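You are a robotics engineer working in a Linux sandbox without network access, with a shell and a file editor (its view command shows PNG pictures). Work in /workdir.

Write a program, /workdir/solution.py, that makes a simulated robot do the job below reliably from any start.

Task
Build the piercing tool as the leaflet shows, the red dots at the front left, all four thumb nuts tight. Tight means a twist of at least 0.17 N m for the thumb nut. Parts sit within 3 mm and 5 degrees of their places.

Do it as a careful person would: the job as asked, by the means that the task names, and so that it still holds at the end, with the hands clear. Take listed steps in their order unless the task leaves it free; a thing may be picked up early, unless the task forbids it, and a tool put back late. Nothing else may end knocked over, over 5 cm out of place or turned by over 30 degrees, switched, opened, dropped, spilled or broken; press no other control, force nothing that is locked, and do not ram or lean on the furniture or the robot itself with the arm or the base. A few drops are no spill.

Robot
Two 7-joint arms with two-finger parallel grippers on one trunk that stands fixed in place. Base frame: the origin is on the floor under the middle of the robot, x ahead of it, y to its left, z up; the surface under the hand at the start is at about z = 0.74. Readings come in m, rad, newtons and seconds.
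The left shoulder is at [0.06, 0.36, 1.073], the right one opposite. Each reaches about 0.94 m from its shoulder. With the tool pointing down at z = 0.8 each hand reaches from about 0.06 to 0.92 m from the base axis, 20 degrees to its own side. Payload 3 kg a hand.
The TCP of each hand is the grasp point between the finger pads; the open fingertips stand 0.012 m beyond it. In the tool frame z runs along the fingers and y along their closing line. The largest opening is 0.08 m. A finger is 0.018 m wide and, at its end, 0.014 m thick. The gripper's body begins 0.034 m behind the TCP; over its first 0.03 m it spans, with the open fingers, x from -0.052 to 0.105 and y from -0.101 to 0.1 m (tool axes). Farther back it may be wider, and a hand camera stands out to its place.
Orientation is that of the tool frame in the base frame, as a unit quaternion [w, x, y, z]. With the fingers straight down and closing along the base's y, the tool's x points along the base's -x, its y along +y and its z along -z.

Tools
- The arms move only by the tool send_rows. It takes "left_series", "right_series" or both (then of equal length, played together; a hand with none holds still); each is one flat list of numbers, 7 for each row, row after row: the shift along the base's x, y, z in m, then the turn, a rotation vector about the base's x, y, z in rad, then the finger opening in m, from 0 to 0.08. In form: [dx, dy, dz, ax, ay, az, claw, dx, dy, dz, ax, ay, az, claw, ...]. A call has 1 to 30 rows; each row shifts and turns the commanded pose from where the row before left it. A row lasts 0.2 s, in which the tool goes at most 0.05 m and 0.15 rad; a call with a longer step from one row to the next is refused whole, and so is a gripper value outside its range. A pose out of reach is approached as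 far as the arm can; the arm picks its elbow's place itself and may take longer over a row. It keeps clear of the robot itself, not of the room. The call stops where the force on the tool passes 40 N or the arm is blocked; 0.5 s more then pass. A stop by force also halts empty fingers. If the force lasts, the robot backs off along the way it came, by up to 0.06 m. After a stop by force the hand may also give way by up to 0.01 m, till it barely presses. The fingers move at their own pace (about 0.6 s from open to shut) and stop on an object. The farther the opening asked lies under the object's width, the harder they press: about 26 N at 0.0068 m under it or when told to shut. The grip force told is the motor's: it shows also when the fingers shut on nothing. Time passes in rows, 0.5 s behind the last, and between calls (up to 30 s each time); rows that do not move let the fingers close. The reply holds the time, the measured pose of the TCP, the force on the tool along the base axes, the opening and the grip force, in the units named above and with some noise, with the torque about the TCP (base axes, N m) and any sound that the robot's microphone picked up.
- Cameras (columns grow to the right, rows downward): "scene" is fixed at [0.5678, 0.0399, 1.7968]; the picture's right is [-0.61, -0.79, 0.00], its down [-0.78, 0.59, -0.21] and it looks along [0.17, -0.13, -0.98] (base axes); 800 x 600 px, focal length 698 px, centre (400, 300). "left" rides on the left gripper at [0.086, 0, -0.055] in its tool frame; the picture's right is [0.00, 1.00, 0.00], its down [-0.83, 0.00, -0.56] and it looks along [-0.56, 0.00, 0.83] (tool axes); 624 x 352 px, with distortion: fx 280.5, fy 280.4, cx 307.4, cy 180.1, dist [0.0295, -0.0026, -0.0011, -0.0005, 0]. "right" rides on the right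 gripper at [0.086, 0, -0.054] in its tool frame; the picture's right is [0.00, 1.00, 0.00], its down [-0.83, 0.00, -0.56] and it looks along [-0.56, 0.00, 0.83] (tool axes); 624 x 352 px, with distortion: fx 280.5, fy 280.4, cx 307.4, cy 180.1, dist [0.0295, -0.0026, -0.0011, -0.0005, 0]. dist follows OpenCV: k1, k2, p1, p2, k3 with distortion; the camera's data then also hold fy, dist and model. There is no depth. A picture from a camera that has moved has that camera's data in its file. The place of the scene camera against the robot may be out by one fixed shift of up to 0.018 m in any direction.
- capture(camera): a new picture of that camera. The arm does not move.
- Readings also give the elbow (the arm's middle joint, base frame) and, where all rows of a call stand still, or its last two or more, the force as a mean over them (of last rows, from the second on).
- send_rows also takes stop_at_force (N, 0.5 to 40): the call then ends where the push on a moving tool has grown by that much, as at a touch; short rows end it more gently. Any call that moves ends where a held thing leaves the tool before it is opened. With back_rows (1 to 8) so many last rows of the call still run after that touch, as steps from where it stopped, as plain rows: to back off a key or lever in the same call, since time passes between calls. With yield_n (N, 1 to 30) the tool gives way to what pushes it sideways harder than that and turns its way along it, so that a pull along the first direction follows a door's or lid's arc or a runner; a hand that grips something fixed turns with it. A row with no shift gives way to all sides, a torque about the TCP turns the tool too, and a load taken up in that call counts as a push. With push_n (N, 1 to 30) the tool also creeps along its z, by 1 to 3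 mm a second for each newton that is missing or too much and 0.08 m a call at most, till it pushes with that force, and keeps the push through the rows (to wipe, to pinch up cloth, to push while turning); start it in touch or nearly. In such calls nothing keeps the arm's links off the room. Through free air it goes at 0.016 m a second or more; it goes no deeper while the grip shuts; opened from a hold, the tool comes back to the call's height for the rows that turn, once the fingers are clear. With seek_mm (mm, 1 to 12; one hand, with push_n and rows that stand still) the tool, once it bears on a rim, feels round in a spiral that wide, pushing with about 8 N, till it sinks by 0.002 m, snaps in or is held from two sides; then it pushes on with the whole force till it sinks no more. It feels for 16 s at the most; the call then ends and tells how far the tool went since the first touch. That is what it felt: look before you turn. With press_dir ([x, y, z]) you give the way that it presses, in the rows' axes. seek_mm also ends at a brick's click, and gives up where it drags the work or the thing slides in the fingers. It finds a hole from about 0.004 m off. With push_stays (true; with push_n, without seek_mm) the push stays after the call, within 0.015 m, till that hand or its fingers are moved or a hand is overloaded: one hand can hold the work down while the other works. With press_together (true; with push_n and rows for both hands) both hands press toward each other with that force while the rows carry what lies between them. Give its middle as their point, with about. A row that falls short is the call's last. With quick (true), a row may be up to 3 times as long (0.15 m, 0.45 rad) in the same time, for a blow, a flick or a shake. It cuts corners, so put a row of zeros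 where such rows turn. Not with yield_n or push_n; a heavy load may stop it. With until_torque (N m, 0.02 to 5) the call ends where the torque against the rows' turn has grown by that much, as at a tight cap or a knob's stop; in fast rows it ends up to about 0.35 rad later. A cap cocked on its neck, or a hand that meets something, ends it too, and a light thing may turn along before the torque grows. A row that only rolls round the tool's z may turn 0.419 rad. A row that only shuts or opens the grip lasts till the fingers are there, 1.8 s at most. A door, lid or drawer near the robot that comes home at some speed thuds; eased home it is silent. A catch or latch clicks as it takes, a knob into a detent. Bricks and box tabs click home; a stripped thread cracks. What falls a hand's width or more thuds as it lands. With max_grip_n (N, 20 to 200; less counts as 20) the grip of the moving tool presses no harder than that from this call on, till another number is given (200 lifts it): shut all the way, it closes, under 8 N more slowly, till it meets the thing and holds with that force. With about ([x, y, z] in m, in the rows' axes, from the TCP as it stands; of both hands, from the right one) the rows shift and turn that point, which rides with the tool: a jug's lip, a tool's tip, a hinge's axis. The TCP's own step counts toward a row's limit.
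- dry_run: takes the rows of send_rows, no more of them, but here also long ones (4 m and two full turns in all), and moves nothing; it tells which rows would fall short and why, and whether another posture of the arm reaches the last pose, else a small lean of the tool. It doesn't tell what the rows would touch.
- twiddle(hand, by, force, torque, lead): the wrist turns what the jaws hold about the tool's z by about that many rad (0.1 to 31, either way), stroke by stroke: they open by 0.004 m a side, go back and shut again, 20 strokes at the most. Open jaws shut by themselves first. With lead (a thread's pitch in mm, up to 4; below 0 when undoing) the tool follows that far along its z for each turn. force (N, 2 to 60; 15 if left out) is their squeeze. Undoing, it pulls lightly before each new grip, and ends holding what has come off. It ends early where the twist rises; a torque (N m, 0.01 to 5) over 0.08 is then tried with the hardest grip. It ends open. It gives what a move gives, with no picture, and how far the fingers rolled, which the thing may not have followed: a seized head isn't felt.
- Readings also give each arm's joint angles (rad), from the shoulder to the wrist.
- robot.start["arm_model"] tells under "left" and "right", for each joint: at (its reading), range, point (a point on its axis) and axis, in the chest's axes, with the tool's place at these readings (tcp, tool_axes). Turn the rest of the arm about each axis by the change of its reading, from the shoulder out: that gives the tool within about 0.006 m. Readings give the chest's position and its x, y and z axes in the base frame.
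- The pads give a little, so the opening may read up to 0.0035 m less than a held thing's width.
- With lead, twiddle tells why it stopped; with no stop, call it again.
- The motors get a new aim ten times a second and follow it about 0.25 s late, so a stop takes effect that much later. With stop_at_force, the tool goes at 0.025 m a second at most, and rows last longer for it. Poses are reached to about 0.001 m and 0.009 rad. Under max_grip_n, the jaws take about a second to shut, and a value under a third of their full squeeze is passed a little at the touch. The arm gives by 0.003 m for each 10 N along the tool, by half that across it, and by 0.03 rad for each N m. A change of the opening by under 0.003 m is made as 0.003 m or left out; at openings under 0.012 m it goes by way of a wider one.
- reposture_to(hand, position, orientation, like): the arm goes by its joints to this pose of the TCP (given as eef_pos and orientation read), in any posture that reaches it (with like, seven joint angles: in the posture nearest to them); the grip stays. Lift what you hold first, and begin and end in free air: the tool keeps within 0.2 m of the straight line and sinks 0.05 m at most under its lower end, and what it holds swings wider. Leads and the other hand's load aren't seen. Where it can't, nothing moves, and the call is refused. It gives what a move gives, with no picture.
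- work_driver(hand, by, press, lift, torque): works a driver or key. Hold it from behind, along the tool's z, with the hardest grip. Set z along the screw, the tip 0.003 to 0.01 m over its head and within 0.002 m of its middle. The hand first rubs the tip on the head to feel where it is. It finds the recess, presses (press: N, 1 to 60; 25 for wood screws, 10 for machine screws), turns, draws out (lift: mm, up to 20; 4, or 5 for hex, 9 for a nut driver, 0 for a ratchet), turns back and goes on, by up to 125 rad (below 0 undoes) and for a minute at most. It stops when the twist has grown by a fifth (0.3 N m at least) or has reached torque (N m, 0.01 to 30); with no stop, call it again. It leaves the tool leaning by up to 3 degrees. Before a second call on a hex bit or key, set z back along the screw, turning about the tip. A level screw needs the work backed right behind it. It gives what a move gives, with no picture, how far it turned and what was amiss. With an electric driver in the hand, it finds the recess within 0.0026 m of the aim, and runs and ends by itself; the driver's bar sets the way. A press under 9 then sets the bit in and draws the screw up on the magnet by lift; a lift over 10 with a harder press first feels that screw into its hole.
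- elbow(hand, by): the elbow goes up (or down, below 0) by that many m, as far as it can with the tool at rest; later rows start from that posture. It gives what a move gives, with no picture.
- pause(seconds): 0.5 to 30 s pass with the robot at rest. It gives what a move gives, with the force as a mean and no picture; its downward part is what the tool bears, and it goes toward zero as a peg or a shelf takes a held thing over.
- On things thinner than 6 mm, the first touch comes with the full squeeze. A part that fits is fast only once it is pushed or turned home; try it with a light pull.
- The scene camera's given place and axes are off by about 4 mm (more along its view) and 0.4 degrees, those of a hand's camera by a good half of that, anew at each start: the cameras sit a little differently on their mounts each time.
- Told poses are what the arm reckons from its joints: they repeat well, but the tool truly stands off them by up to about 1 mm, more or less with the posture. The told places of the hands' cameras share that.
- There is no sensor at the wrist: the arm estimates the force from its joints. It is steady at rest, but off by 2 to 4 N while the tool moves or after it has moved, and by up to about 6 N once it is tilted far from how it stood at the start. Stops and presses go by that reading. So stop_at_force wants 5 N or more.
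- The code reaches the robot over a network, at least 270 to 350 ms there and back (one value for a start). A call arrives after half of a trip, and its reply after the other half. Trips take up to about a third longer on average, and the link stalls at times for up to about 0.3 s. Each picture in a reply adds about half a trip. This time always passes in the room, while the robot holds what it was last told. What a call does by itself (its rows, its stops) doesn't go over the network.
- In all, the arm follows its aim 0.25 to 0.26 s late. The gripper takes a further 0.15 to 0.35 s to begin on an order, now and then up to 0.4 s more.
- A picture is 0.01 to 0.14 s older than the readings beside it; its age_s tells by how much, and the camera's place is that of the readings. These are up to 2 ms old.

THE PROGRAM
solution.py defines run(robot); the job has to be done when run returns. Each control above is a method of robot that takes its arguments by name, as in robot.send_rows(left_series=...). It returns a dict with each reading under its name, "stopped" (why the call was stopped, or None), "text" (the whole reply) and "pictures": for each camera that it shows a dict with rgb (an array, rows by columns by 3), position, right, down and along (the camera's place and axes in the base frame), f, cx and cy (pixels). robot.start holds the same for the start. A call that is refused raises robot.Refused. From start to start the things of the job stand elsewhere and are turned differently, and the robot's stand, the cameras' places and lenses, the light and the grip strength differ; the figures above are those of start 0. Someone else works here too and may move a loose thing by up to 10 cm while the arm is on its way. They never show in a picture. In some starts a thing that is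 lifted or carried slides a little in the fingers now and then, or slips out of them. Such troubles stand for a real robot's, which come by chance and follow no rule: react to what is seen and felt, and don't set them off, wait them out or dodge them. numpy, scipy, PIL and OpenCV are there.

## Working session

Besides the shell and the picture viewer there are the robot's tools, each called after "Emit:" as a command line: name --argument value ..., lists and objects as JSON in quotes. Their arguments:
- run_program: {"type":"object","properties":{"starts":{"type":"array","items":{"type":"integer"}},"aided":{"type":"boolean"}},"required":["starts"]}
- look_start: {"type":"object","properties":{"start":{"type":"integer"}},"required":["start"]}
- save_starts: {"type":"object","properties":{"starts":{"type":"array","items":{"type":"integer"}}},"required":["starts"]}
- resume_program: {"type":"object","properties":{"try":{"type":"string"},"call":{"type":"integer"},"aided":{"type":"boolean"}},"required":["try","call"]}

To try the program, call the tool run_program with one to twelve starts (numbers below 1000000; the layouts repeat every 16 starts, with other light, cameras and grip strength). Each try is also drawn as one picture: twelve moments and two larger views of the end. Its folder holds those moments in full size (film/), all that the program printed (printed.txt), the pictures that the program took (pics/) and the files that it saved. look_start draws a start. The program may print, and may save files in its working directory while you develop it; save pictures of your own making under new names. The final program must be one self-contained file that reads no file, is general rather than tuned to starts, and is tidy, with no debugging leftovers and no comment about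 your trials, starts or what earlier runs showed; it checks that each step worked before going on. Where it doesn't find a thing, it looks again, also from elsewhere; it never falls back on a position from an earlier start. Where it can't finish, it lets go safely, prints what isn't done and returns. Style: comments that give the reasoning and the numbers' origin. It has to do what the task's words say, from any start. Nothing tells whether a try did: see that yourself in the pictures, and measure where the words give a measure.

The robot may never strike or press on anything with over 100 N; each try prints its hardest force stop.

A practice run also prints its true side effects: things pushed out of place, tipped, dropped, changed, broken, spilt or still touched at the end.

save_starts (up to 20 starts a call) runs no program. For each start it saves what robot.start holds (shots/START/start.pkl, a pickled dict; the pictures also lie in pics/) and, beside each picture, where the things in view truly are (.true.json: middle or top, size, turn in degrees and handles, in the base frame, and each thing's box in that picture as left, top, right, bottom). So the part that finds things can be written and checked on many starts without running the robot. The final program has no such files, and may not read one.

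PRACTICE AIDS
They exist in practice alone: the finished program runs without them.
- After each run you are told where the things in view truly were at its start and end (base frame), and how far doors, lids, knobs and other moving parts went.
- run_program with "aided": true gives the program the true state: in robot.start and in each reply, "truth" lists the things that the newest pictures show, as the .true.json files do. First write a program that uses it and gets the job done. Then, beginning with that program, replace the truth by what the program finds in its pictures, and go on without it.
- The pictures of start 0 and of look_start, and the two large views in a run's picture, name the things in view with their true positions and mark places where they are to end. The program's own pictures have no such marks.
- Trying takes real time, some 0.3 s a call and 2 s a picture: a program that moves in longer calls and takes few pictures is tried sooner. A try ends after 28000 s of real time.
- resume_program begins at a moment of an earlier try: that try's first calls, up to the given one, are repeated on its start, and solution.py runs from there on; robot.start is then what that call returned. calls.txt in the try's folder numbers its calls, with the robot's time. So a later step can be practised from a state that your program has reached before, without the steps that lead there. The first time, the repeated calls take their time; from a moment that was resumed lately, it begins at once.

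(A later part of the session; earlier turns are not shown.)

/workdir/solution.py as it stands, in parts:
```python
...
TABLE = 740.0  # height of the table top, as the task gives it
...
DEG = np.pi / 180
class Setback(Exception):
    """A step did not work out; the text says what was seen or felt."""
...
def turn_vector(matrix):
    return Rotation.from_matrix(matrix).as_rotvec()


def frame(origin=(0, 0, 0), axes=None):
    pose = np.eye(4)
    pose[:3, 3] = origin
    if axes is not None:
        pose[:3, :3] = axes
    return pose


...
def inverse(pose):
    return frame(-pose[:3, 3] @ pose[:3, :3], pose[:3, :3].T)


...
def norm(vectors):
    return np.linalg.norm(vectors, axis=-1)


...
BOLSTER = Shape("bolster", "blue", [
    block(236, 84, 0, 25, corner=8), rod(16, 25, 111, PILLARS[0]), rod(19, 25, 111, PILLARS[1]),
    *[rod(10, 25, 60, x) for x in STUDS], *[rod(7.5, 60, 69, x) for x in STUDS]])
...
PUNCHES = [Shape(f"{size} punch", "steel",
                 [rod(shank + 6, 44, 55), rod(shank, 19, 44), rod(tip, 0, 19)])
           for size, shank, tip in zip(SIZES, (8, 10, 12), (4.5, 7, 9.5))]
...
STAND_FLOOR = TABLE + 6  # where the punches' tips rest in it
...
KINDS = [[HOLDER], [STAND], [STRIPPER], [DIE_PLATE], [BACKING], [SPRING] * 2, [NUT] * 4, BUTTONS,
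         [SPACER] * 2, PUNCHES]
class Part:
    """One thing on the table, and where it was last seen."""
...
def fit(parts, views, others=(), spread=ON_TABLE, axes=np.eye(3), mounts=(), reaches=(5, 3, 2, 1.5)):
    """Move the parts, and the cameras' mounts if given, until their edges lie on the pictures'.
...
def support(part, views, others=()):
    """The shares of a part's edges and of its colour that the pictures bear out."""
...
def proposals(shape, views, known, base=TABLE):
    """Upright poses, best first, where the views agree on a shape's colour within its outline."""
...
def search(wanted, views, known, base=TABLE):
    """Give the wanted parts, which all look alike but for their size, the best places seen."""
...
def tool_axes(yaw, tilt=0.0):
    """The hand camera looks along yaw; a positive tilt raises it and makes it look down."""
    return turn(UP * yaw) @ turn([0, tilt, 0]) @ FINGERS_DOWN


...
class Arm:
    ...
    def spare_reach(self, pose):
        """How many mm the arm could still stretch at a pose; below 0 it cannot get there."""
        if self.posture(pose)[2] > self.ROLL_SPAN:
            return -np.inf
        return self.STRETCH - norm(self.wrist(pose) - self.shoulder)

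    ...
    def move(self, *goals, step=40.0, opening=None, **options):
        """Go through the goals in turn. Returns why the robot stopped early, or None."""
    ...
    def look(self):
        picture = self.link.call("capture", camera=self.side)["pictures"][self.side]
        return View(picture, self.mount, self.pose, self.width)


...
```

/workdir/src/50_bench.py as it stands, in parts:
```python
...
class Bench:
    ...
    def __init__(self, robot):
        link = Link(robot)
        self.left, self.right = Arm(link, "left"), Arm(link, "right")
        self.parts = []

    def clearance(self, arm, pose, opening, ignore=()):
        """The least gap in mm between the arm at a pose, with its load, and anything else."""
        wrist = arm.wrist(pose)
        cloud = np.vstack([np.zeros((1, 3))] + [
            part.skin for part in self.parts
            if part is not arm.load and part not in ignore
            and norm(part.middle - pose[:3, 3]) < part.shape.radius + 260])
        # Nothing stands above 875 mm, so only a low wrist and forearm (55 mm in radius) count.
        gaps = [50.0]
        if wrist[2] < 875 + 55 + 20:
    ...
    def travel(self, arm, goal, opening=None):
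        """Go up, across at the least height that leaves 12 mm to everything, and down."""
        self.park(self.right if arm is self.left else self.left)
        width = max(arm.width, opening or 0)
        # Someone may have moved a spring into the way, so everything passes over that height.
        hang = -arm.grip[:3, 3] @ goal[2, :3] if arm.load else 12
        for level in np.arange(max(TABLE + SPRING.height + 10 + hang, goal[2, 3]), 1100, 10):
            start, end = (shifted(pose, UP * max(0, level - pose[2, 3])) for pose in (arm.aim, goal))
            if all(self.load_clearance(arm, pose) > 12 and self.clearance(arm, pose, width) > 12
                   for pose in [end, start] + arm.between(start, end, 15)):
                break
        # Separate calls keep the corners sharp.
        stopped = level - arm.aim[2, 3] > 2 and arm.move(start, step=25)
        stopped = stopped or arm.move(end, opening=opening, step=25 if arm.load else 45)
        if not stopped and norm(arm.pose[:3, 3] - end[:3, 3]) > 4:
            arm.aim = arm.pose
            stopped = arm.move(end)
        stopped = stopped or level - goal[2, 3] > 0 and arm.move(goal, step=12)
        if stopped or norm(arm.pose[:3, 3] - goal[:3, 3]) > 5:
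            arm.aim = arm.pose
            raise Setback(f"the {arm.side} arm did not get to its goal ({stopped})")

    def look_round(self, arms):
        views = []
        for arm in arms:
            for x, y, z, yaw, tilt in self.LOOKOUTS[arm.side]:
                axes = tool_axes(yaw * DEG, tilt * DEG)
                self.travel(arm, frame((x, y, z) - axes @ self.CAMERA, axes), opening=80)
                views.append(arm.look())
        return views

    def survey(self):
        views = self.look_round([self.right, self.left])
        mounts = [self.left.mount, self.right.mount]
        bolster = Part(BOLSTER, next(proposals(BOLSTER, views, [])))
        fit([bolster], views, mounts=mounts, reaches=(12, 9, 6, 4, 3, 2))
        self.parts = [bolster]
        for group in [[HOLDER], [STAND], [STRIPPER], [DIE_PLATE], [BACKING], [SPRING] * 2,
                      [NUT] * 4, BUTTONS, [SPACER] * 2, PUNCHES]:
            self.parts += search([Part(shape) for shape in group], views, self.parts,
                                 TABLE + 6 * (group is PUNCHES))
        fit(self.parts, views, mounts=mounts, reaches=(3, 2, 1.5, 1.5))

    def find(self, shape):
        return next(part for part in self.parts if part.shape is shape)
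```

```bash
cd /workdir && cat src/40_arm.py src/60_handling.py
```

```text
# ---------------------------------------------------------------- arms

FINGERS_DOWN = np.diag([-1.0, 1.0, -1.0])


def tool_axes(yaw, tilt=0.0):
    """The hand camera looks along yaw; a positive tilt raises it and makes it look down."""
    return turn(UP * yaw) @ turn([0, tilt, 0]) @ FINGERS_DOWN


class Link:
    """The connection to the robot, with its newest readings."""

    def __init__(self, robot):
        self.robot = robot
        self.readings = robot.start

    def call(self, control, **arguments):
        try:
            reply = getattr(self.robot, control)(**arguments)
        except self.robot.Refused as refusal:
            raise Setback(f"the robot refused {control}: {refusal}") from refusal
        self.readings = {**self.readings, **reply}
        return reply


class Arm:
    # From the arm model: the wrist joint lies 207 mm behind the TCP and 88 mm beside the
    # tool's axis, and the stretched arm holds it 719 mm from the shoulder.
    WRIST_BACK, WRIST_ASIDE, STRETCH = 207.0, 88.0, 719.0
    # The last joint's range of -209 to 119 degrees, less a margin for tilted poses.
    ROLL_MIDDLE, ROLL_SPAN = -45 * DEG, 150 * DEG

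    def __init__(self, link, side):
        self.link, self.side = link, side
        self.sign = 1 if side == "left" else -1
        self.shoulder = np.array([60.0, 360.0 * self.sign, 1073.0])
        self.aim = self.pose
        self.opening = 80.0
        self.mount = Mount()
        self.load = None  # the part in the fingers
        self.grip = None  # and its pose in the tool frame

    def reading(self, name):
        return np.asarray(self.link.readings[f"{self.side}_{name}"], float)

    @property
    def pose(self):
        w, x, y, z = self.reading("orientation")
        return frame(1000 * self.reading("eef_pos"), Rotation.from_quat([x, y, z, w]).as_matrix())

    @property
    def width(self):
        return 1000 * float(self.reading("gripper_width"))

    @property
    def force(self):
        return self.reading("wrist_force")

    def wrist(self, pose):
        ahead = pose[:3, 2]
        flange = pose[:3, 3] - self.WRIST_BACK * ahead
        home = self.shoulder - flange
        return flange + self.WRIST_ASIDE * unit(home - (home @ ahead) * ahead)

    def posture(self, pose):
        """A pose's lean from straight down and its yaw, unwrapped as the last joint has it."""
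        lean = swing(-UP, pose[:3, 2])
        yaw = heading(-(turn(-lean) @ pose[:3, 0]))
        middle = heading(pose[:3, 3] - self.shoulder) + self.sign * self.ROLL_MIDDLE
        return lean, middle + wrapped(yaw - middle), abs(wrapped(yaw - middle))

    def spare_reach(self, pose):
        """How many mm the arm could still stretch at a pose; below 0 it cannot get there."""
        if self.posture(pose)[2] > self.ROLL_SPAN:
            return -np.inf
        return self.STRETCH - norm(self.wrist(pose) - self.shoulder)

    def between(self, start, end, step):
        """Poses on the way, a row apart, that turn the way round which the last joint allows."""
        (lean0, yaw0, _), (lean1, yaw1, _) = self.posture(start), self.posture(end)
        shift = end[:3, 3] - start[:3, 3]
        angle = np.hypot(yaw1 - yaw0, norm(lean1 - lean0))
        count = int(np.ceil(max(norm(shift) / step, angle / 0.13, 1e-6)))
        return [frame(start[:3, 3] + k * shift,
                      turn(lean0 + k * (lean1 - lean0)) @ tool_axes(yaw0 + k * (yaw1 - yaw0)))
                for k in np.arange(1, count + 1) / count]

    def send(self, rows, **options):
        """Play rows. Returns why the robot stopped early, or None."""
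        options[f"{self.side}_series"] = np.ravel(rows).tolist()
        reply = self.link.call("send_rows", **options)
        stopped = reply["stopped"] or next((key for key in reply if "out of reach" in key), None)
        if stopped:
            self.aim = self.pose
        return stopped

    def move(self, *goals, step=40.0, opening=None, **options):
        """Go through the goals in turn. Returns why the robot stopped early, or None."""
        if opening is not None:
            self.opening = float(np.clip(opening, 0, 80))
        path = [self.aim]
        for goal in goals:
            path += self.between(path[-1], goal, step)
        for first in range(0, len(path) - 1, 30):
            piece = path[first:first + 31]
            rows = [[*(b[:3, 3] - a[:3, 3]) / 1000, *turn_vector(b[:3, :3] @ a[:3, :3].T),
                     self.opening / 1000] for a, b in zip(piece, piece[1:])]
            self.aim = piece[-1]
            if stopped := self.send(rows, **options):
                return stopped
        return None

    def settle(self, goal, within):
        """Trim the pose by its readings, since joint friction leaves it up to 1 mm off."""
        for _ in range(3):
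            miss = goal[:3, 3] - self.pose[:3, 3]
            if norm(miss[:2]) < within and abs(miss[2]) < 1:
                break
            self.aim = self.pose
            self.move(goal)

    def rise(self, height, **options):
        return self.move(shifted(self.aim, UP * height), **{"step": 8, **options})

    def seek(self):
        """Feel round for a hole with the load; the spiral also shakes a jammed part loose."""
        self.send([0] * 6 + [self.opening / 1000], push_n=8, seek_mm=2.5, press_dir=[0, 0, -1])
        self.aim = self.pose

    def ratchet(self, angle, opening):
        """Two strokes: shut, roll clockwise, open, roll back. Still rows let the arm catch up."""
        still, roll = np.zeros(6), np.append(np.zeros(3), self.aim[:3, 2] * angle / 5)
        rows = [[*row, width / 1000] for way, width in ((1, 0), (-1, opening))
                for row in [still, *[way * roll] * 5, still]]
        self.opening = opening
        return self.send(rows * 2)

    def feels_twist(self, torque):
        """Turn what is between the fingers a little; True if it resists with that torque."""
        reply = self.link.call("twiddle", hand=self.side, by=0.7, torque=torque)
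        self.aim, self.opening = self.pose, self.width
        return "torque" in (reply["stopped"] or "")

    def set_fingers(self, opening):
        self.move(self.aim, opening=opening)

    def holds(self, shape):
        """The pads give by up to 3.5 mm, so the opening reads less than the width held."""
        return -3.5 < self.width - shape.width < 1.2

    def look(self):
        picture = self.link.call("capture", camera=self.side)["pictures"][self.side]
        return View(picture, self.mount, self.pose, self.width)


# ---------------------------------------------------------------- handling

def grip_axes_over(point, yaw, tilt):
    """The tool pose whose lowest fingertip corner is level with a point, the TCP above it."""
    drop = 12 * np.cos(tilt) + 9 * abs(np.sin(tilt))
    return frame(point + UP * drop, tool_axes(yaw, tilt))


# How far above a part's underside the fingertips end. What lies lower has to stay free to go
# into its hole; on a nut and a spring, the palm has to stay above the pillars (112 mm).
TIP_HEIGHT = {DIE_PLATE: 2.5, STRIPPER: 2, HOLDER: 2.5, BACKING: 6, SPACER: 2.5, NUT: 8.3,
              SPRING: 49, **dict.fromkeys(BUTTONS, 12), **dict.fromkeys(PUNCHES, 45.5)}
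SLACK = 10.0  # how much wider than a part the fingers open beside it
ALL_ROUND = np.arange(0, 360, 10) * DEG
# Spreads in the tool frame. The pads centre and square a part; it can only move along them and
# turn about their line: a little as they shut, and more if it slides.
IN_HAND = np.array([1, 0.15, 0.3, 0.005, 0.02, 0.005])
SLID = np.array([6, 0.15, 6, 0.005, 0.2, 0.005])


class Handler(Bench):
    """Taking parts up and putting them down."""

    def best_hold(self, arm, part, pose, tilt, offset, yaws):
        """The best of the yaws for holding a part that is at a pose, as (merit, tool pose)."""
        shape = part.shape
        point = carry(pose, (offset, 0, TIP_HEIGHT[shape]))
        best = -np.inf, None
        for yaw in yaws:
            tool = grip_axes_over(point, yaw, tilt)
            spare = min(arm.spare_reach(tool), arm.spare_reach(shifted(tool, 60 * UP)))
            ease = min(spare, 30) / 15 - arm.posture(tool)[2] / 3
            if spare > 7 and ease + 8 > best[0]:
                gap = self.clearance(arm, tool, shape.width + SLACK, ignore=[part])
                if gap > 0.7 and ease + min(gap, 8) > best[0]:
                    best = ease + min(gap, 8), tool
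        return best

    def plan(self, arm, part, goal, upright_yaw=None):
        """(merit, tool pose for taking a part, tool pose for putting it at a goal), or None.

        Tilting the hand, or gripping a plate off its middle, adds reach. With upright_yaw the
        hand has to end upright and at that yaw.
        """
        shape, plans = part.shape, []
        tilts = [0, 12, 20, 28, 35] if shape.round else [0, 8, 14, 20]
        holds = [(0, 0)] if shape.round else list(itertools.product((0, 6, 12), (0, np.pi)))
        for tilt in np.array(tilts if upright_yaw is None else [0]) * DEG:
            for offset, end in holds:
                cost = 8 * tilt + 0.15 * offset
                if plans and max(plan[0] for plan in plans) > 20 - cost:
                    continue
                ends = []
                for pose in (part.pose, goal):
                    yaws = ALL_ROUND if shape.round else [heading(pose[:3, 0]) + end]
                    if pose is goal and upright_yaw is not None:
                        yaws = [upright_yaw]
                    ends.append(self.best_hold(arm, part, pose, tilt, offset * np.cos(end), yaws))
                    if ends[-1][1] is None:
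                        break
                else:
                    plans.append((ends[0][0] + ends[1][0] - cost, ends[0][1], ends[1][1]))
        return max(plans, key=lambda plan: plan[0], default=None)

    def grasp(self, arm, part, tool):
        """Look at a part from close by, and shut the fingers on it."""
        shape, before = part.shape, part.pose
        self.travel(arm, shifted(tool, UP * 30), opening=80)
        if not self.relocate(part, [arm.look()]):
            raise Setback(f"the {part.name} is not where it was")
        if shape.round:
            tool = shifted(tool, part.pose[:3, 3] - before[:3, 3])
        else:
            tool = part.pose @ inverse(before) @ tool
        arm.move(shifted(tool, UP * 20), opening=shape.width + SLACK)
        if arm.move(tool, step=4, stop_at_force=10):
            raise Setback(f"the fingers met something on the way to the {part.name}")
        arm.settle(tool, within=0.7)
        arm.set_fingers(0)
        if not arm.holds(shape):
            raise Setback(f"the fingers shut to {arm.width:.0f} mm on the {part.name}")

    def take(self, arm, part, tool):
        self.grasp(arm, part, tool)
        grip = inverse(arm.pose) @ part.pose
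        centring = carry(grip, UP * TIP_HEIGHT[part.shape])[1]
        arm.load, arm.grip = part, shifted(grip, (0, -centring, 0))
        if arm.rise(15, step=5) or not arm.holds(part.shape):
            raise Setback(f"the {part.name} did not come up")

    def measure_grip(self, arm, view):
        """See how the load sits in the fingers. It has slid if that explains the picture better."""
        part, trials = arm.load, []
        others = [other for other in self.parts if other is not part]
        for spread, reaches, doubt in ((IN_HAND, (4, 3, 2, 1.5), 0),
                                       (SLID, (14, 10, 7, 5, 3, 2, 1.5), 0.1)):
            trial = Part(part.shape, arm.pose @ arm.grip)
            fit([trial], [view], others, spread, arm.pose[:3, :3], reaches=reaches)
            trials.append((support(trial, [view], others)[0] - doubt, trial.pose))
        edges, part.pose = max(trials, key=lambda trial: trial[0])
        if edges < 0.25 or not arm.holds(part.shape):
            raise Setback(f"the {part.name} does not show between the fingers")
        arm.grip = inverse(arm.pose) @ part.pose

    @staticmethod
    def tool_for(arm, place, tool):
        """The tool pose, near the given one, that brings the load upright onto a place."""
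        turned = tool @ arm.grip if arm.load.shape.round else place
        return flat(*place[:3, 3], heading(turned[:3, 0])) @ inverse(arm.grip)

    def put_down(self, arm, spot, tool):
        part = arm.load
        self.travel(arm, shifted(self.tool_for(arm, spot, tool), UP * 12))
        self.measure_grip(arm, arm.look())
        tool = self.tool_for(arm, spot, tool)
        arm.move(shifted(tool, UP * 5), shifted(tool, UP * -2), step=2, stop_at_force=6)
        pose = arm.pose @ arm.grip
        part.pose = flat(*pose[:2, 3], TABLE, heading(pose[:3, 0]))
        self.release(arm)

    @staticmethod
    def release(arm):
        arm.set_fingers(arm.load.shape.width + SLACK)
        arm.load = None
        arm.rise(25)
```

```bash
cd /workdir && cat src/70_arranging.py
```

```text
# ---------------------------------------------------------------- bringing things within reach

def pillar_feet(pose):
    return carry(pose, [(x, 0, 0) for x in PILLARS])


def ghosts(shape, poses):
    return [Part(shape, pose) for pose in poses]


def slide(pose, by):
    """The poses that a thing passes when it is pulled straight along the table."""
    return [shifted(pose, by * share) for share in np.linspace(0, 1, int(norm(by) / 10) + 2)]


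def trail(pose, pillar, by):
    """The poses that the bolster passes when one pillar is pulled. Friction makes it swing
    about a point 165 mm from that pillar (as measured), and that point trails behind."""
    x = PILLARS[pillar]
    foot, pivot = carry(pose, [(x, 0, 0), (x - 165 * np.sign(x), 0, 0)])
    poses = []
    for at in np.linspace(foot, foot + by, 10):
        outward = unit(at - pivot)
        pivot = at - 165 * outward
        poses.append(flat(*at - abs(x) * outward, heading(x * outward)))
    return poses


def walk(pose, site):
    """The poses that the bolster passes when its pillars are pulled to a site by turns."""
    poses = [pose]
    for pillar in (0, 1, 0):
        poses += trail(poses[-1], pillar, (pillar_feet(site) - pillar_feet(poses[-1]))[pillar])
    return poses


class Arranger(Handler):
    """The bolster starts beyond the left hand's reach, and the die plate and the punches beyond
    the reach of an upright hand. They are drawn nearer, after their way has been cleared."""

    ROOM = 22.0  # kept free round the way of a thing that is pulled: a finger and a margin
    FAR = (16, 12, 8, 5, 3, 2, 1.5)  # a pulled thing may end some 10 mm from where it should

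    def __init__(self, robot):
        super().__init__(robot)
        self.site = None
        self.stand_drawn = False

    def arms_for(self, part):
        """The arms, first the one on the side where the part's kind is laid out."""
        on_left = part.shape.round and part.shape is not NUT
        return [self.left, self.right] if on_left else [self.right, self.left]

    def movable(self):
        return [part for part in self.parts
                if part is not self.bolster and part.shape not in (STAND, *PUNCHES)]

    def in_the_way(self, area, parts):
        distance = floor_plan(area)
        return [part for part in parts if distance(part.skin[::3]).min() < self.ROOM]

    def free_spots(self, part, arm, keep_off=()):
        """Places within easy reach and with room for the fingers all round, nearest first."""
        to_parts = floor_plan([other for other in self.parts if other is not part])
        to_area = floor_plan([Part(BOLSTER, self.site), *self.stand_way(), *keep_off])
        spots = area_grid(10, TABLE).reshape(-1, 3)
        # An upright hand reaches 800 mm from its shoulder; the table begins at x = 540.
        spots = spots[(norm((spots - arm.shoulder)[:, :2]) < 765)
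                      & (spots[:, 1] > AREA_LOW[1] + 90) & (spots[:, 1] < AREA_HIGH[1] - 90)]
        rim = outline(part.shape.solids[0], 0, 8)[0]
        options = []
        for spin in [0] if part.shape.round else np.arange(-90, 91, 30) * DEG:
            yaw = heading(part.pose[:3, 0]) + spin
            points = spots[:, None] + carry(flat(0, 0, 0, yaw), rim)
            room = np.minimum(to_parts(points), to_area(points) - 4).min(1)
            cost = norm(spots - part.middle) + 60 * abs(spin) + 8 * (36 - room).clip(0)
            good = (room > self.ROOM + 2) & (points[..., 0].min(1) > 575)
            options += [(c, spot, yaw) for c, spot in zip(cost[good], spots[good])]
        options.sort(key=lambda option: option[0])
        return [flat(*spot, yaw) for _, spot, yaw in options[:60:4]]

    def set_aside(self, part, keep_off=()):
        """Move a part to a free spot; False if no hand can."""
        for spot in self.free_spots(part, self.arms_for(part)[0], keep_off):
            for arm in self.arms_for(part):
                if plan := self.plan(arm, part, spot):
                    self.take(arm, part, plan[1])
                    self.put_down(arm, spot, plan[2])
                    return True
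        return False

    def free(self, part, keep_off=()):
        """Get a part to a free spot, if need be after drawing it nearer or moving a neighbour."""
        neighbours = [other for other in self.movable() if other is not part]
        neighbours.sort(key=lambda other: floor_plan([part])(other.skin).min())
        if not part.shape.round and norm((part.middle - self.right.shoulder)[:2]) > 785:
            self.bring_plate(part)
        elif not (self.set_aside(part, keep_off) or any(
                self.set_aside(other, [*keep_off, Part(other.shape, other.pose)])
                for other in neighbours[:3])):
            raise Setback(f"no hand can get at the {part.name}")

    def clear(self, area, but=None):
        for _ in self.parts:
            blocking = self.in_the_way(area, [part for part in self.movable() if part is not but])
            if not blocking:
                return
            self.free(max(blocking, key=lambda part: part.shape.height), area)
        raise Setback("the way cannot be cleared")

    def stand_pull(self):
        """How far to draw the stand: till its punches are 850 mm from the shoulder, which takes
        a tilt of 20 degrees, but well short of the 5 cm that it may end out of place."""
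        farthest = max((norm((punch.middle - self.left.shoulder)[:2])
                        for punch in self.loose(*PUNCHES)), default=0)
        if self.stand_drawn or farthest < 864:
            return np.zeros(3)
        way = (self.left.shoulder - self.loose(STAND)[0].middle) * (1, 1, 0)
        return unit(way) * min(farthest - 850, 38)

    def stand_way(self):
        return ghosts(STAND, slide(self.loose(STAND)[0].pose, self.stand_pull()))

    def choose_site(self):
        """A place for the bolster where both hands get over both studs, with little in the way."""
        pose, to_stand, options = self.bolster.pose, floor_plan(self.stand_way()), []
        for x, y in itertools.product(range(660, 741, 10), range(-40, 41, 10)):
            site = flat(x, y, TABLE, -np.pi / 2)
            studs = carry(site, [(stud, 0, 50) for stud in STUDS])
            if all(arm.spare_reach(frame(stud, tool_axes(0))) > 18
                   for arm in (self.left, self.right) for stud in studs):
                blocking = self.in_the_way(ghosts(BOLSTER, walk(pose, site)), self.movable())
                crowding = max(0, 45 - to_stand(Part(BOLSTER, site).skin).min())
                cost = sum(1 if part.shape.round else 3 for part in blocking) + crowding / 10
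                options.append((cost + norm(site[:3, 3] - pose[:3, 3]) / 200, site))
        return min(options, key=lambda option: option[0])[1]

    def pillar_hold(self, point, by):
        """An arm and a pose for gripping a pillar so that a pad, not friction, pushes it."""
        options = []
        for arm, tilt, side, askew in itertools.product(
                (self.right, self.left), (0, 10, 20, 28, 35), (-90, 90), range(-45, 46, 15)):
            tool = grip_axes_over(point, heading(by) + (side + askew) * DEG, tilt * DEG)
            if min(arm.spare_reach(shifted(tool, step)) for step in (0, by, 50 * UP)) > 7:
                cost = tilt / 20 + (askew / 20) ** 2 + (norm(arm.aim[:3, 3] - point) > 300) / 2
                options.append((cost, arm, tool))
        for _, arm, tool in sorted(options, key=lambda option: option[0]):
            if all(self.clearance(arm, shifted(tool, share * by), 36, ignore) > 3
                   for share, ignore in [(0, []), (0.5, [self.bolster]), (1, [self.bolster])]):
                return arm, tool
        raise Setback("no hand can grip the bolster's pillar")

    def pull_pillar(self, pillar, by):
        bolster = self.bolster
        foot = pillar_feet(bolster.pose)[pillar]
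        # With the fingertips 72 mm up the palm clears the pillar, and the bolster does not tip.
        arm, tool = self.pillar_hold(foot + 72 * UP, by)
        self.travel(arm, shifted(tool, 45 * UP), opening=80)
        if not self.relocate(bolster, [arm.look()]):
            raise Setback("the bolster is not where it was")
        tool = shifted(tool, pillar_feet(bolster.pose)[pillar] - foot)
        if arm.move(tool, step=5, opening=36, stop_at_force=10):
            raise Setback("the fingers met something on the way to the pillar")
        arm.set_fingers(0)
        # The arm gives 0.55 mm for each newton; it takes 20 N to draw the bolster lengthwise
        # and 13 N to swing one end round.
        lengthwise = abs(unit(by) @ bolster.pose[:3, 0])
        arm.move(shifted(tool, by + unit(by) * 0.55 * (13 + 7 * lengthwise)), step=5)
        moved = (arm.pose[:3, 3] - tool[:3, 3]) * (1, 1, 0)
        arm.move(shifted(tool, moved), step=5)  # slacken, so that the hand does not spring on
        arm.set_fingers(36)
        arm.rise(45, step=10)
        arm.set_fingers(80)
        bolster.pose = trail(bolster.pose, pillar, moved)[-1]
        if not self.relocate(bolster, [arm.look()], self.FAR):
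            raise Setback("the bolster did not follow")

    def bring_bolster(self):
        if self.site is None:
            self.site = self.choose_site()
        self.clear(ghosts(BOLSTER, walk(self.bolster.pose, self.site)))
        for _ in range(10):
            misses = pillar_feet(self.site) - pillar_feet(self.bolster.pose)
            if norm(misses).max() < 10:
                return
            pillar = 0 if norm(misses[0]) > 9 else 1
            self.pull_pillar(pillar, misses[pillar] / np.ceil(norm(misses[pillar]) / 70))
        raise Setback("the bolster does not get to its site")

    def bring_stand(self):
        """Draw the stand by its middle punch, which does not turn it."""
        arm, stand, by = self.left, self.loose(STAND)[0], self.stand_pull()
        if not by.any():
            return
        self.clear(self.stand_way())
        punch = min(self.loose(*PUNCHES), key=lambda part: norm(part.middle - stand.middle))
        holds = (self.best_hold(arm, punch, punch.pose, tilt * DEG, 0, ALL_ROUND)[1]
                 for tilt in (20, 28, 35, 42))
        tool = next((tool for tool in holds if tool is not None), None)
        if tool is None:
            raise Setback("the punch stand is out of reach")
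        self.grasp(arm, punch, tool)
        self.stand_drawn = True
        arm.move(shifted(arm.aim, by), step=3)
        arm.set_fingers(punch.shape.width + SLACK)
        arm.rise(30)
        arm.set_fingers(80)
        view, drawn = arm.look(), self.loose(STAND, *PUNCHES)
        for part in drawn:
            part.pose = shifted(part.pose, by)
        before = stand.pose
        if not self.relocate(stand, [view], self.FAR):
            raise Setback("the punch stand did not follow")
        for punch in self.loose(*PUNCHES):
            punch.pose = stand.pose @ inverse(before) @ punch.pose

    def bring_plate(self, plate):
        """Draw a plate that is too far off to be gripped, by pressing the fingertips on it."""
        arm, options = self.right, []
        out = (plate.middle - arm.shoulder) * (1, 1, 0)
        others = [part for part in self.parts if part is not plate]
        for bearing in np.arange(-6, 7) * DEG:
            by = 772 * along(heading(out) + bearing) - out
            blocking = self.in_the_way(ghosts(plate.shape, slide(plate.pose, by)), others)
            fixed = sum(part not in self.movable() for part in blocking)
            options.append((100 * fixed + len(blocking) + norm(by) / 60, by))
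        by = min(options, key=lambda option: option[0])[1]
        self.clear(ghosts(plate.shape, slide(plate.pose, by)), plate)
        point = carry(plate.pose, UP * plate.shape.top)
        for tilt in (10, 20, 28, 35, 40):
            tool = frame(point, tool_axes(heading(out) + np.pi, tilt * DEG)) @ frame((9, 0, -12))
            if arm.spare_reach(shifted(tool, -3 * UP)) > 5:
                break
        self.travel(arm, shifted(tool, 30 * UP), opening=80)
        if not self.relocate(plate, [arm.look()]):
            raise Setback(f"the {plate.name} is not where it was")
        arm.move(shifted(tool, 6 * UP), step=6, opening=0)
        arm.move(shifted(tool, -5 * UP), step=1, stop_at_force=6)
        # 2 mm beyond the touch make some 4 N, and rubber grips the plate better than the table.
        start = shifted(tool, UP * (arm.pose[2, 3] - tool[2, 3] - 2))
        arm.move(start)
        arm.move(shifted(start, by), step=3)
        arm.rise(35, opening=80)
        plate.pose = shifted(plate.pose, by)
        if not self.relocate(plate, [arm.look()], self.FAR):
            raise Setback(f"the {plate.name} did not follow")
```

```bash
cd /workdir && cat src/80_assembling.py dev/t_common.py dev/build.py dev/mkstate.py dev/lib.py dev/looks.py
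```

```text
# ---------------------------------------------------------------- assembling

class Seat(NamedTuple):
    """Where a part belongs, in the bolster's frame."""
    shape: Shape
    x: float
    z: float
    entry: float  # the height of its underside when it first meets its stud, pillar or hole
    rest: float = 0  # how far above its seat it stays until it is pressed or screwed home

    @property
    def name(self):
        side = "" if abs(self.x) < STUDS[1] else "left " if self.x < 0 else "right "
        level = "" if self.shape is not NUT else "lower " if self.z < 100 else "upper "
        return level + side + self.shape.name


# The leaflet's order. Each height is the sum of the parts below; the studs end at 70 and 128 and
# the pillars at 112. A button's fit is tight for the last 7 mm; a thread is 7.5 mm long.
SEATS = [
    Seat(DIE_PLATE, 0, 25, entry=70),
    *[Seat(button, x, 25, entry=39, rest=7) for button, x in zip(BUTTONS, STATIONS)],
    *[Seat(SPACER, x, 39, entry=70) for x in STUDS],
    Seat(STRIPPER, 0, 51, entry=70),
    *[Seat(NUT, x, 61, entry=70, rest=7.5) for x in STUDS],
    *[Seat(SPRING, x, 25, entry=112) for x in PILLARS],
    Seat(HOLDER, 0, 86, entry=112),
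    *[Seat(punch, x, 56, entry=100) for punch, x in zip(PUNCHES, STATIONS)],
    Seat(BACKING, 0, 100, entry=128),
    *[Seat(NUT, x, 119, entry=128, rest=7.5) for x in STUDS],
]
# The hand's told place is up to 1 mm off, so the tool may seem that far off the table.
NEARBY = np.array([5, 5, 0.7, 0.004, 0.004, 0.05])
SEATED = np.array([0.7, 0.7, 3, 0.02, 0.02, 0.01])
# Fingers on a lower nut clear the pillar while they close 33 degrees or more off the tool's axis.
STROKE = 110 * DEG
PITCH = 1.25  # M8
TIGHT = 0.18  # N m; the task asks for 0.17


class Assembler(Arranger):
    """Building the tool up, part by part."""

    def place_of(self, seat):
        return self.bolster.pose @ flat(seat.x, 0, seat.z)

    def stroke_start(self, arm):
        """The yaw at which the hand begins a stroke on a nut."""
        return heading(self.bolster.pose[:3, 0]) + (arm is self.right) * np.pi + STROKE / 2

    def choose(self, seat):
        """An arm, a part for a seat, and the tool poses for taking it and for seating it."""
        place = shifted(self.place_of(seat), UP * seat.rest)
        for _ in range(4):
            parts = self.loose(seat.shape)
            for arm in self.arms_for(parts[0]):
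                yaw = self.stroke_start(arm) if seat.shape is NUT else None
                options = [(plan, part) for part in parts
                           if (plan := self.plan(arm, part, place, yaw))]
                if options:
                    # What stands nearest to the tool goes first, before that grows taller.
                    (_, taking, seating), part = max(options, key=lambda option: (
                        option[0][0] - norm(option[1].middle - place[:3, 3]) / 20))
                    return arm, part, taking, seating
            self.free(parts[0])
        raise Setback(f"no hand can bring the {seat.name} to its seat")

    def sight_tool(self, view):
        """The tool's pose as one view has it, or None if too little of it shows there."""
        seen = Part(self.bolster.shape, self.bolster.pose)
        others = [part for part in self.parts if part is not self.bolster]
        fit([seen], [view], others, NEARBY, reaches=(5, 3, 2, 1.5))
        if support(seen, [view], others)[0] < 0.45:
            return None
        self.bolster.pose = flat(*seen.pose[:2, 3], TABLE, heading(seen.pose[:3, 0]))
        return seen.pose

    def aim_load(self, arm, seat, tool):
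        """Hold the load over its seat and look at both; returns the tool pose that seats it."""
        for aside in (0, 55):  # a long plate hides what is right under it
            hover = self.bolster.pose @ flat(seat.x, -aside, seat.entry + 7)
            self.travel(arm, self.tool_for(arm, hover, tool))
            view = arm.look()
            self.measure_grip(arm, view)
            if (pose := self.sight_tool(view)) is not None:
                return self.tool_for(arm, pose @ flat(seat.x, 0, seat.z), tool)
        raise Setback("the tool is not where it was")

    @staticmethod
    def lower(arm, seat, tool):
        """Lower the load until it rests; True if that is as deep as it should be."""
        def height():
            return arm.pose[2, 3] - tool[2, 3] - seat.rest

        arm.move(shifted(tool, UP * (seat.entry - seat.z + 5)), step=12)
        arm.settle(shifted(tool, UP * (seat.entry - seat.z + 3)), within=0.6)
        for _ in range(2):
            arm.move(shifted(tool, UP * (seat.rest - 3)), step=2, stop_at_force=6)
            if height() < 1.2:
                break
            arm.seek()
            tool = shifted(tool, (arm.pose[:3, 3] - tool[:3, 3]) * (1, 1, 0))
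            if height() < 2:
                break
        return height() < 2 and arm.holds(seat.shape)

    def seen_height(self, arm, seat, others, expected):
        """How far above its seat a part shows from where the hand is, or None if it does not."""
        place, view = self.place_of(seat), arm.look()
        trial = Part(seat.shape, shifted(place, UP * expected))
        fit([trial], [view], others, SEATED, reaches=(5, 3, 2, 1.5))
        offset = trial.pose[:3, 3] - place[:3, 3]
        if support(trial, [view], others)[0] > 0.3 and norm(offset[:2]) < 2.5:
            return offset[2]
        return None

    def install(self, seat):
        arm, part, taking, tool = self.choose(seat)
        self.take(arm, part, taking)
        for _ in range(3):
            tool = self.aim_load(arm, seat, tool)
            if self.lower(arm, seat, tool):
                break
            arm.move(shifted(tool, UP * (seat.entry - seat.z + 7)), step=3, stop_at_force=15)
        else:
            raise Setback(f"the {seat.name} does not go onto its seat")
        if seat.shape is NUT:
            arm.rise(-1)  # a push of 2 N starts the thread
            arm.ratchet(STROKE, NUT.width + 7)
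        self.release(arm)
        self.parts.remove(part)
        self.seen_height(arm, seat, self.parts, seat.rest)
        self.bolster.shape = self.bolster.shape.joined(seat.shape, seat.x, seat.z)

    def nearest_arm(self, point):
        return min((self.left, self.right), key=lambda arm: norm(arm.aim[:3, 3] - point))

    def press_home(self, seat):
        """Press a button in with the shut fingertips; the grip alone slides at under 20 N."""
        top = carry(self.place_of(seat), UP * seat.shape.height)
        arm = self.nearest_arm(top)
        tool = grip_axes_over(top, self.stroke_start(arm) - STROKE / 2, 0)
        for _ in range(2):
            self.travel(arm, shifted(tool, UP * 15), opening=0)
            arm.settle(shifted(tool, UP * 9), within=0.6)
            # The arm bends outward as it presses, which would jam the button: it gives way by
            # 0.4 mm for each newton that pushes it aside.
            for _ in range(22):
                stopped = arm.move(shifted(arm.aim, 0.4 * arm.force * (1, 1, 0) - 2 * UP))
                height = arm.pose[2, 3] - tool[2, 3]
                if stopped or arm.force[2] > 30 or (height < 0.8 and arm.force[2] > 22):
                    break
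            pressed = stopped or arm.force[2] > 15
            arm.move(frame(arm.pose[:3, 3], tool[:3, :3]), shifted(tool, UP * 20), step=5)
            if pressed and abs(height) < 1.3:
                return
        if not pressed or abs(height) > 2.3:
            raise Setback(f"the {seat.name} stands {height:.1f} mm off its seat")

    def tighten(self, seat):
        """Run a nut down in strokes. Its last ones slip, which gives all the twist that the
        fingers have (some 0.2 N m), and the wrist then has to feel the twist asked for."""
        point = carry(self.place_of(seat), UP * TIP_HEIGHT[NUT])
        arm = self.nearest_arm(point)
        tool = grip_axes_over(point, self.stroke_start(arm), 0)
        self.travel(arm, shifted(tool, UP * 25), opening=NUT.width + SLACK)
        if arm.move(shifted(tool, UP * 6), step=4, stop_at_force=10):
            raise Setback(f"the fingers met something on the way to the {seat.name}")
        sink = 2 * PITCH * STROKE / (2 * np.pi)  # in a pair of strokes
        for height in np.arange(seat.rest - 2 * sink, -8 * sink, -sink):
            arm.move(shifted(tool, UP * max(height, 0.5)))
            if arm.ratchet(STROKE, NUT.width + 7):
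                raise Setback(f"the hand was stopped at the {seat.name}")
            if height < -sink and arm.feels_twist(TIGHT):
                arm.move(shifted(tool, UP * 0.5))
                arm.ratchet(STROKE, NUT.width + 7)
                arm.rise(25)
                self.seen_height(arm, seat, [], 0)
                return
        raise Setback(f"the {seat.name} does not get tight")

    def let_go(self, arm):
        """Empty a hand without dropping anything, and lift it clear."""
        arm.aim = arm.pose
        part = arm.load
        if part and arm.holds(part.shape):
            arm.rise(max(15, 900 - arm.aim[2, 3]), step=4, stop_at_force=20)
            part.pose = arm.pose @ arm.grip
            for spot in self.free_spots(part, arm):
                if plan := self.plan(arm, part, spot):
                    return self.put_down(arm, spot, plan[2])
        elif part:
            arm.load = None
            self.note_lost(part)
        if not arm.load:
            arm.set_fingers(arm.width + SLACK)
            arm.rise(max(0, 900 - arm.aim[2, 3]))

    def attempt(self, step, *arguments):
        """Do a step; after a setback, let go, look the table over anew and try again."""
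        for again in range(5):
            try:
                if again:
                    self.let_go(self.left)
                    self.let_go(self.right)
                if again or self.missing:
                    self.survey()
                return step(*arguments)
            except Setback as setback:
                print(f"setback: {setback}")
        raise Setback("five attempts have failed")


def run(robot):
    job, to_do = Assembler(robot), list(SEATS)
    try:
        job.attempt(job.bring_bolster)
        job.attempt(job.bring_stand)
        for seat in SEATS:
            job.attempt(job.install, seat)
            if seat.shape in BUTTONS:
                job.attempt(job.press_home, seat)
            if seat.shape is NUT:
                job.attempt(job.tighten, seat)
            to_do.remove(seat)
            print(f"in place: {seat.name}")
    except Setback as setback:
        print(f"{setback}; not done: " + ", ".join(seat.name for seat in to_do))
    for arm in (job.left, job.right):
        job.park(arm)
import pickle, time
np.set_printoptions(precision=2,suppress=True,linewidth=200)
DEV=dict(n=0,job=None,t=time.time(),STATE=None)
SH={s.name:s for s in [BOLSTER,DIE_PLATE,STRIPPER,HOLDER,BACKING,*BUTTONS,*PUNCHES,SPACER,NUT,SPRING,STAND]}
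def dev_built(job):
    n=len(job.bolster.shape.solids)-len(BOLSTER.solids); k=0
    while n>0: n-=len(SEATS[k].shape.solids); k+=1
    return k
def dev_shape(k):
    sh=BOLSTER
    for s in SEATS[:k]: sh=sh.joined(s.shape,s.x,s.z)
    return sh
def dev_state(job):
    ix=job.parts.index
    return pickle.dumps(dict(parts=[(p.name,p.pose) for p in job.parts],missing=[(p.name,p.pose) for p in job.missing],built=dev_built(job),site=job.site,drawn=job.stand_drawn,
        arms=[(a.mount.error,ix(a.load) if a.load else None,a.grip,a.opening) for a in (job.left,job.right)]))
def dev_load(job,state):
    d=pickle.loads(state)
    job.parts,job.missing=([Part(SH[n],T) for n,T in d[k]] for k in ('parts','missing'))
    job.bolster=[p for p in job.parts+job.missing if p.shape is BOLSTER][0]; job.bolster.shape=dev_shape(d['built'])
    job.site,job.stand_drawn=d['site'],d['drawn']
    for a,(m,l,g,o) in zip((job.left,job.right),d['arms']):
        a.mount.error=m; a.load=None if l is None else job.parts[l]; a.grip=g; a.opening=o
    return d['built']
def dev_install():
    f=open('trace.txt','w')
    def log(*a): print(*a,file=f,flush=True)
    DEV['log']=log
    init=Assembler.__init__
    def init2(self,robot): init(self,robot); DEV['job']=self
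    Assembler.__init__=init2
    call=Link.call
    def call2(self,control,**a):
        r=call(self,control,**a); DEV['n']+=1; DEV['last']=r; R=self.readings
        side='left' if ('left_series' in a or a.get('hand')=='left' or a.get('camera')=='left') else 'right'
        opts={k:v for k,v in a.items() if not k.endswith('series') and k not in('camera','hand')}
        rows=np.reshape(a.get(side+'_series',np.zeros(7)),(-1,7))
        extra={k:v for k,v in r.items() if k not in ('text','pictures','taken','time_s','truth') and not k.startswith(('stop','left_','right_','chest','left joints','right joints'))}
        log(DEV['n'],R['time_s'],control,side[0],len(rows),rows[:,:3].sum(0)*1000,round(rows[-1,6]*1000,1),opts or '','->',np.array(R[side+'_eef_pos'])*1000,'F',R[side+'_wrist_force'],'w',round(R[side+'_gripper_width']*1000,1),R[side+'_grip_force'],(r.get('stopped') or '')[:110],extra or '')
        s=r.get('stopped') or ''
        if s and not any(k in s for k in('as much as was asked','it sank','torque asked')): print('STOP',DEV['n'],s[:110])
        return r
    Link.call=call2
    look=Arm.look
    def look2(self):
        v=look(self); r=DEV['last']; v.n=DEV['n']
        pickle.dump(dict(n=DEV['n'],side=self.side,pic=r['pictures'][self.side],truth=r.get('truth'),tool=self.pose,width=self.width,state=dev_state(DEV['job'])),open('look_%04d.pkl'%DEV['n'],'wb'))
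        return v
    Arm.look=look2
    def wrap(name):
        fn=getattr(Assembler,name)
        def w(self,*a,**k):
            log('#',name,[getattr(x,'name',None) or getattr(x,'side','') for x in a],'real',round(time.time()-DEV['t']))
            if name in('install','bring_bolster','bring_stand','tighten','press_home'): open('state_%04d.pkl'%DEV['n'],'wb').write(dev_state(self))
            g=a[0].grip if name=='measure_grip' else None
            r=fn(self,*a,**k)
            if name=='measure_grip': log('#   grip change',a[0].grip[:3,3]-g[:3,3],turn_vector(a[0].grip[:3,:3]@g[:3,:3].T)/DEG)
            if name=='seen_height': log('#   seen',r)
            if name=='choose': log('#   chose',r[0].side,r[1].middle,'tilt',round(norm(r[0].posture(r[2])[0])/DEG))
            return r
        setattr(Assembler,name,w)
    for n in 'survey take put_down measure_grip sight_tool seen_height choose install press_home tighten let_go bring_bolster bring_stand bring_plate pull_pillar free'.split(): wrap(n)
    sup=support
    def sup2(part,views,others=()):
        r=sup(part,views,others)
        if len(views)==1: log('#   support',part.name,np.round(r,2),part.pose[:3,3])
        return r
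    globals()['support']=sup2
    sinit=Setback.__init__
    def s2(self,*a): sinit(self,*a); log('# SETBACK',*a)
    Setback.__init__=s2
dev_install()
import sys,glob
# usage: build.py [test file ...]  -> solution.py
src=''.join(open(f).read() for f in sorted(glob.glob('/workdir/src/*.py')))
for t in sys.argv[1:]: src+='\n\n'+open(t).read()
open('/workdir/solution.py','w').write(src.rstrip()+'\n')
compile(src,'solution.py','exec')
import sys,pickle
d=f'/workdir/runs/{sys.argv[1]}/'
st=pickle.load(open(d+'look_%04d.pkl'%int(sys.argv[2]),'rb'))['state'] if len(sys.argv)>2 else open(d+'state.pkl','rb').read()
open('/workdir/dev/t_state.py','w').write('STATE='+repr(st)+'\n')
L=open(d+'calls.txt').read().strip().split('\n'); print('calls',len(L),L[-1])
import glob,pickle,time,sys,os
exec(''.join(open(f).read() for f in sorted(glob.glob('/workdir/src/*.py'))))
exec(open('/workdir/dev/t_common.py').read().replace('\ndev_install()\n','\n'))
def draw(v,parts,others=None,sc=2,reach=2,crop=None):
    im=cv2.resize((v.image*255).astype(np.uint8)[...,::-1],None,fx=sc,fy=sc,interpolation=cv2.INTER_CUBIC)
    box=[]
    for p in parts:
        pts,tr,n,off,ok=v.match(p,others or parts,reach); ok=ok>GRAIN
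        if not len(pts): continue
        uv=v.project(pts); box.append(uv)
        for q,o,k in zip(uv,off,ok):
            cv2.circle(im,tuple(np.round((q+0.5)*sc-0.5).astype(int)),1 if sc>2 else 0,(0,255,0) if k and abs(o)<0.7 else (255,0,255),-1)
    if crop and box:
        b=np.vstack(box); a=np.clip((b.min(0)-crop)*sc,0,None).astype(int); e=((b.max(0)+crop)*sc).astype(int); im=im[a[1]:e[1],a[0]:e[0]]
    return np.ascontiguousarray(im[::-1,::-1])
def sheet(ims,fn='/workdir/v/a.png',W=1900):
    rows=[];cur=[];w=0
    for im in ims:
        im=im[:,:W]
        if w+im.shape[1]>W and cur: rows.append(cur);cur=[];w=0
        cur.append(im);w+=im.shape[1]
    rows.append(cur); out=[]; W=max(sum(i.shape[1] for i in r) for r in rows)
    for r in rows:
        H=max(i.shape[0] for i in r); o=np.zeros((H,W,3),np.uint8); x=0
        for i in r: o[:i.shape[0],x:x+i.shape[1]]=i; x+=i.shape[1]
        out.append(o)
    cv2.imwrite(fn,np.vstack(out))
class FakeRobot:
    class Refused(Exception): pass
    def __init__(s): s.start=pickle.load(open('/workdir/shots/0/start.pkl','rb'))
def load_look(f,M=None):
    d=pickle.load(open(f,'rb')); job=Assembler(FakeRobot()); dev_load(job,d['state']); arm=getattr(job,d['side'])
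    v=View(d['pic'],M[d['side']] if M else arm.mount,d['tool'],d['width']); v.d=d; v.n=d['n']; v.job=job; v.arm=arm; v.parts=job.parts
    q=Rotation.from_matrix(d['tool'][:3,:3]).as_quat()
    arm.link.readings={**arm.link.readings,d['side']+'_eef_pos':d['tool'][:3,3]/1000,d['side']+'_orientation':[q[3],*q[:3]],d['side']+'_gripper_width':d['width']/1000}
    arm.aim=arm.pose
    if arm.load: arm.load.pose=d['tool']@arm.grip
    return v
def load_looks(run,lo=0,hi=10**9,M=None):
    return [load_look(f,M) for f in sorted(glob.glob(f'/workdir/runs/{run}/look_*.pkl')) if lo<=int(f[-8:-4])<=hi]
exec(open('/workdir/dev/lib.py').read())
ims=[]
for a in sys.argv[1:]:
    if '_' in a: run=a; continue
    v=load_look(f'/workdir/runs/{run}/look_%04d.pkl'%int(a))
    im=draw(v,v.parts if os.environ.get('D','0')=='1' else [],sc=float(os.environ.get('SC',1.5)))
    cv2.putText(im,run+' '+a,(5,25),0,0.8,(0,255,255),2); ims.append(im)
sheet(ims)
```

```bash
cd /workdir && python3 - <<'EOF'
s=open('src/50_bench.py').read()
s=s.replace('''        self.left, self.right = Arm(link, "left"), Arm(link, "right")
        self.parts = []
''','''        self.left, self.right = Arm(link, "left"), Arm(link, "right")
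        self.mounts = [self.left.mount, self.right.mount]
        self.bolster = Part(BOLSTER)  # its shape grows with all that is built in
        self.parts = []  # what is known to stand on the table, or is in a hand
        self.missing = [self.bolster] + [Part(shape) for kind in KINDS for shape in kind]
        # Each look round is taken from other places: a shift, and a turn in degrees.
        self.detours = itertools.cycle([((0, 0, 0), 0), ((-20, 45, -25), 18),
                                        ((-20, -45, -25), -18)])

    def loose(self, *shapes):
        return [part for part in self.parts if part.shape in shapes]
''')
s=s[:s.index('        # Separate calls keep the corners sharp.')]+'''        # Separate calls keep the corners sharp.
        stopped = level - arm.aim[2, 3] > 2 and arm.move(start, step=25)
        stopped = stopped or arm.move(end, opening=opening, step=25 if arm.load else 45)
        miss = inverse(end) @ arm.pose
        if norm(miss[:3, 3]) > 1.5 or norm(turn_vector(miss[:3, :3])) > 0.015:
            arm.aim = arm.pose
        if not stopped and not np.allclose(arm.aim, goal):
            stopped = arm.move(goal, step=12)
        if stopped or norm(arm.pose[:3, 3] - goal[:3, 3]) > 5:
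            arm.aim = arm.pose
            raise Setback(f"the {arm.side} arm did not get to its goal ({stopped})")

    def look_round(self):
        views = []
        shift, spin = next(self.detours)
        for arm in (self.right, self.left):
            for x, y, z, yaw, tilt in self.LOOKOUTS[arm.side]:
                axes = tool_axes((yaw + spin) * DEG, tilt * DEG)
                pose = frame(np.add((x, y, z), shift) - axes @ self.CAMERA, axes)
                if arm.spare_reach(pose) > 5:
                    self.travel(arm, pose, opening=80)
                    views.append(arm.look())
        return views

    def relocate(self, part, views, reaches=(8, 5, 3, 2, 1.5)):
        """Correct a part's place by new pictures; False if it does not show near there."""
        trial = Part(part.shape, part.pose)
        others = [other for other in self.parts if other is not part]
        fit([trial], views, others, reaches=reaches)
        edges, paint = support(trial, views, others)
        # The bolster's paint is covered as the tool grows.
        if edges < 0.4 or (paint < 0.25 and part is not self.bolster):
            return False
        part.pose = trial.pose
        return True

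    def find_bolster(self, views):
        """Its many edges also show how the cameras sit, which the small parts then need."""
        for pose in itertools.islice(proposals(BOLSTER, views, []), 3):
            trial = Part(self.bolster.shape, pose)
            errors = [mount.error for mount in self.mounts]
            fit([trial], views, mounts=self.mounts, reaches=(12, 9, 6, 4, 3, 2))
            if support(trial, views)[0] > 0.45:
                self.bolster.pose = trial.pose
                return self.note_found([self.bolster])
            for mount, error in zip(self.mounts, errors):
                mount.error = error
        raise Setback("not found: bolster")

    def note_found(self, parts):
        self.parts += parts
        self.missing = [part for part in self.missing if part not in parts]

    def note_lost(self, part):
        self.parts.remove(part)
        self.missing.append(part)

    def survey(self):
        """Look the whole table over: check what is known, and search for the rest."""
        views = self.look_round()
        for part in list(self.parts):
            if not self.relocate(part, views):
                self.note_lost(part)
        if self.bolster in self.missing:
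            self.find_bolster(views)
        for kind in KINDS:
            if wanted := [part for part in self.missing if part.shape in kind]:
                base = STAND_FLOOR if kind is PUNCHES else TABLE
                self.note_found(search(wanted, views, self.parts, base))
        fit(self.parts, views, mounts=self.mounts, reaches=(3, 2, 1.5, 1.5))
        if self.missing:
            raise Setback("not found: " + ", ".join(part.name for part in self.missing))


'''
open('src/50_bench.py','w').write(s)
EOF
python3 dev/build.py dev/t_common.py && python3 -m pyflakes solution.py 2>/dev/null | head; grep -n "^# ------" solution.py; ls runs | tail -5; nproc
```

```text
26:# ---------------------------------------------------------------- geometry
88:# ---------------------------------------------------------------- shapes
283:# ---------------------------------------------------------------- pictures
539:# ---------------------------------------------------------------- arms
695:# ---------------------------------------------------------------- the bench
862:# ---------------------------------------------------------------- handling
989:# ---------------------------------------------------------------- bringing things within reach
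1237:# ---------------------------------------------------------------- assembling
027_start0
028_start0
029_start0
030_start0
031_start0
2
```

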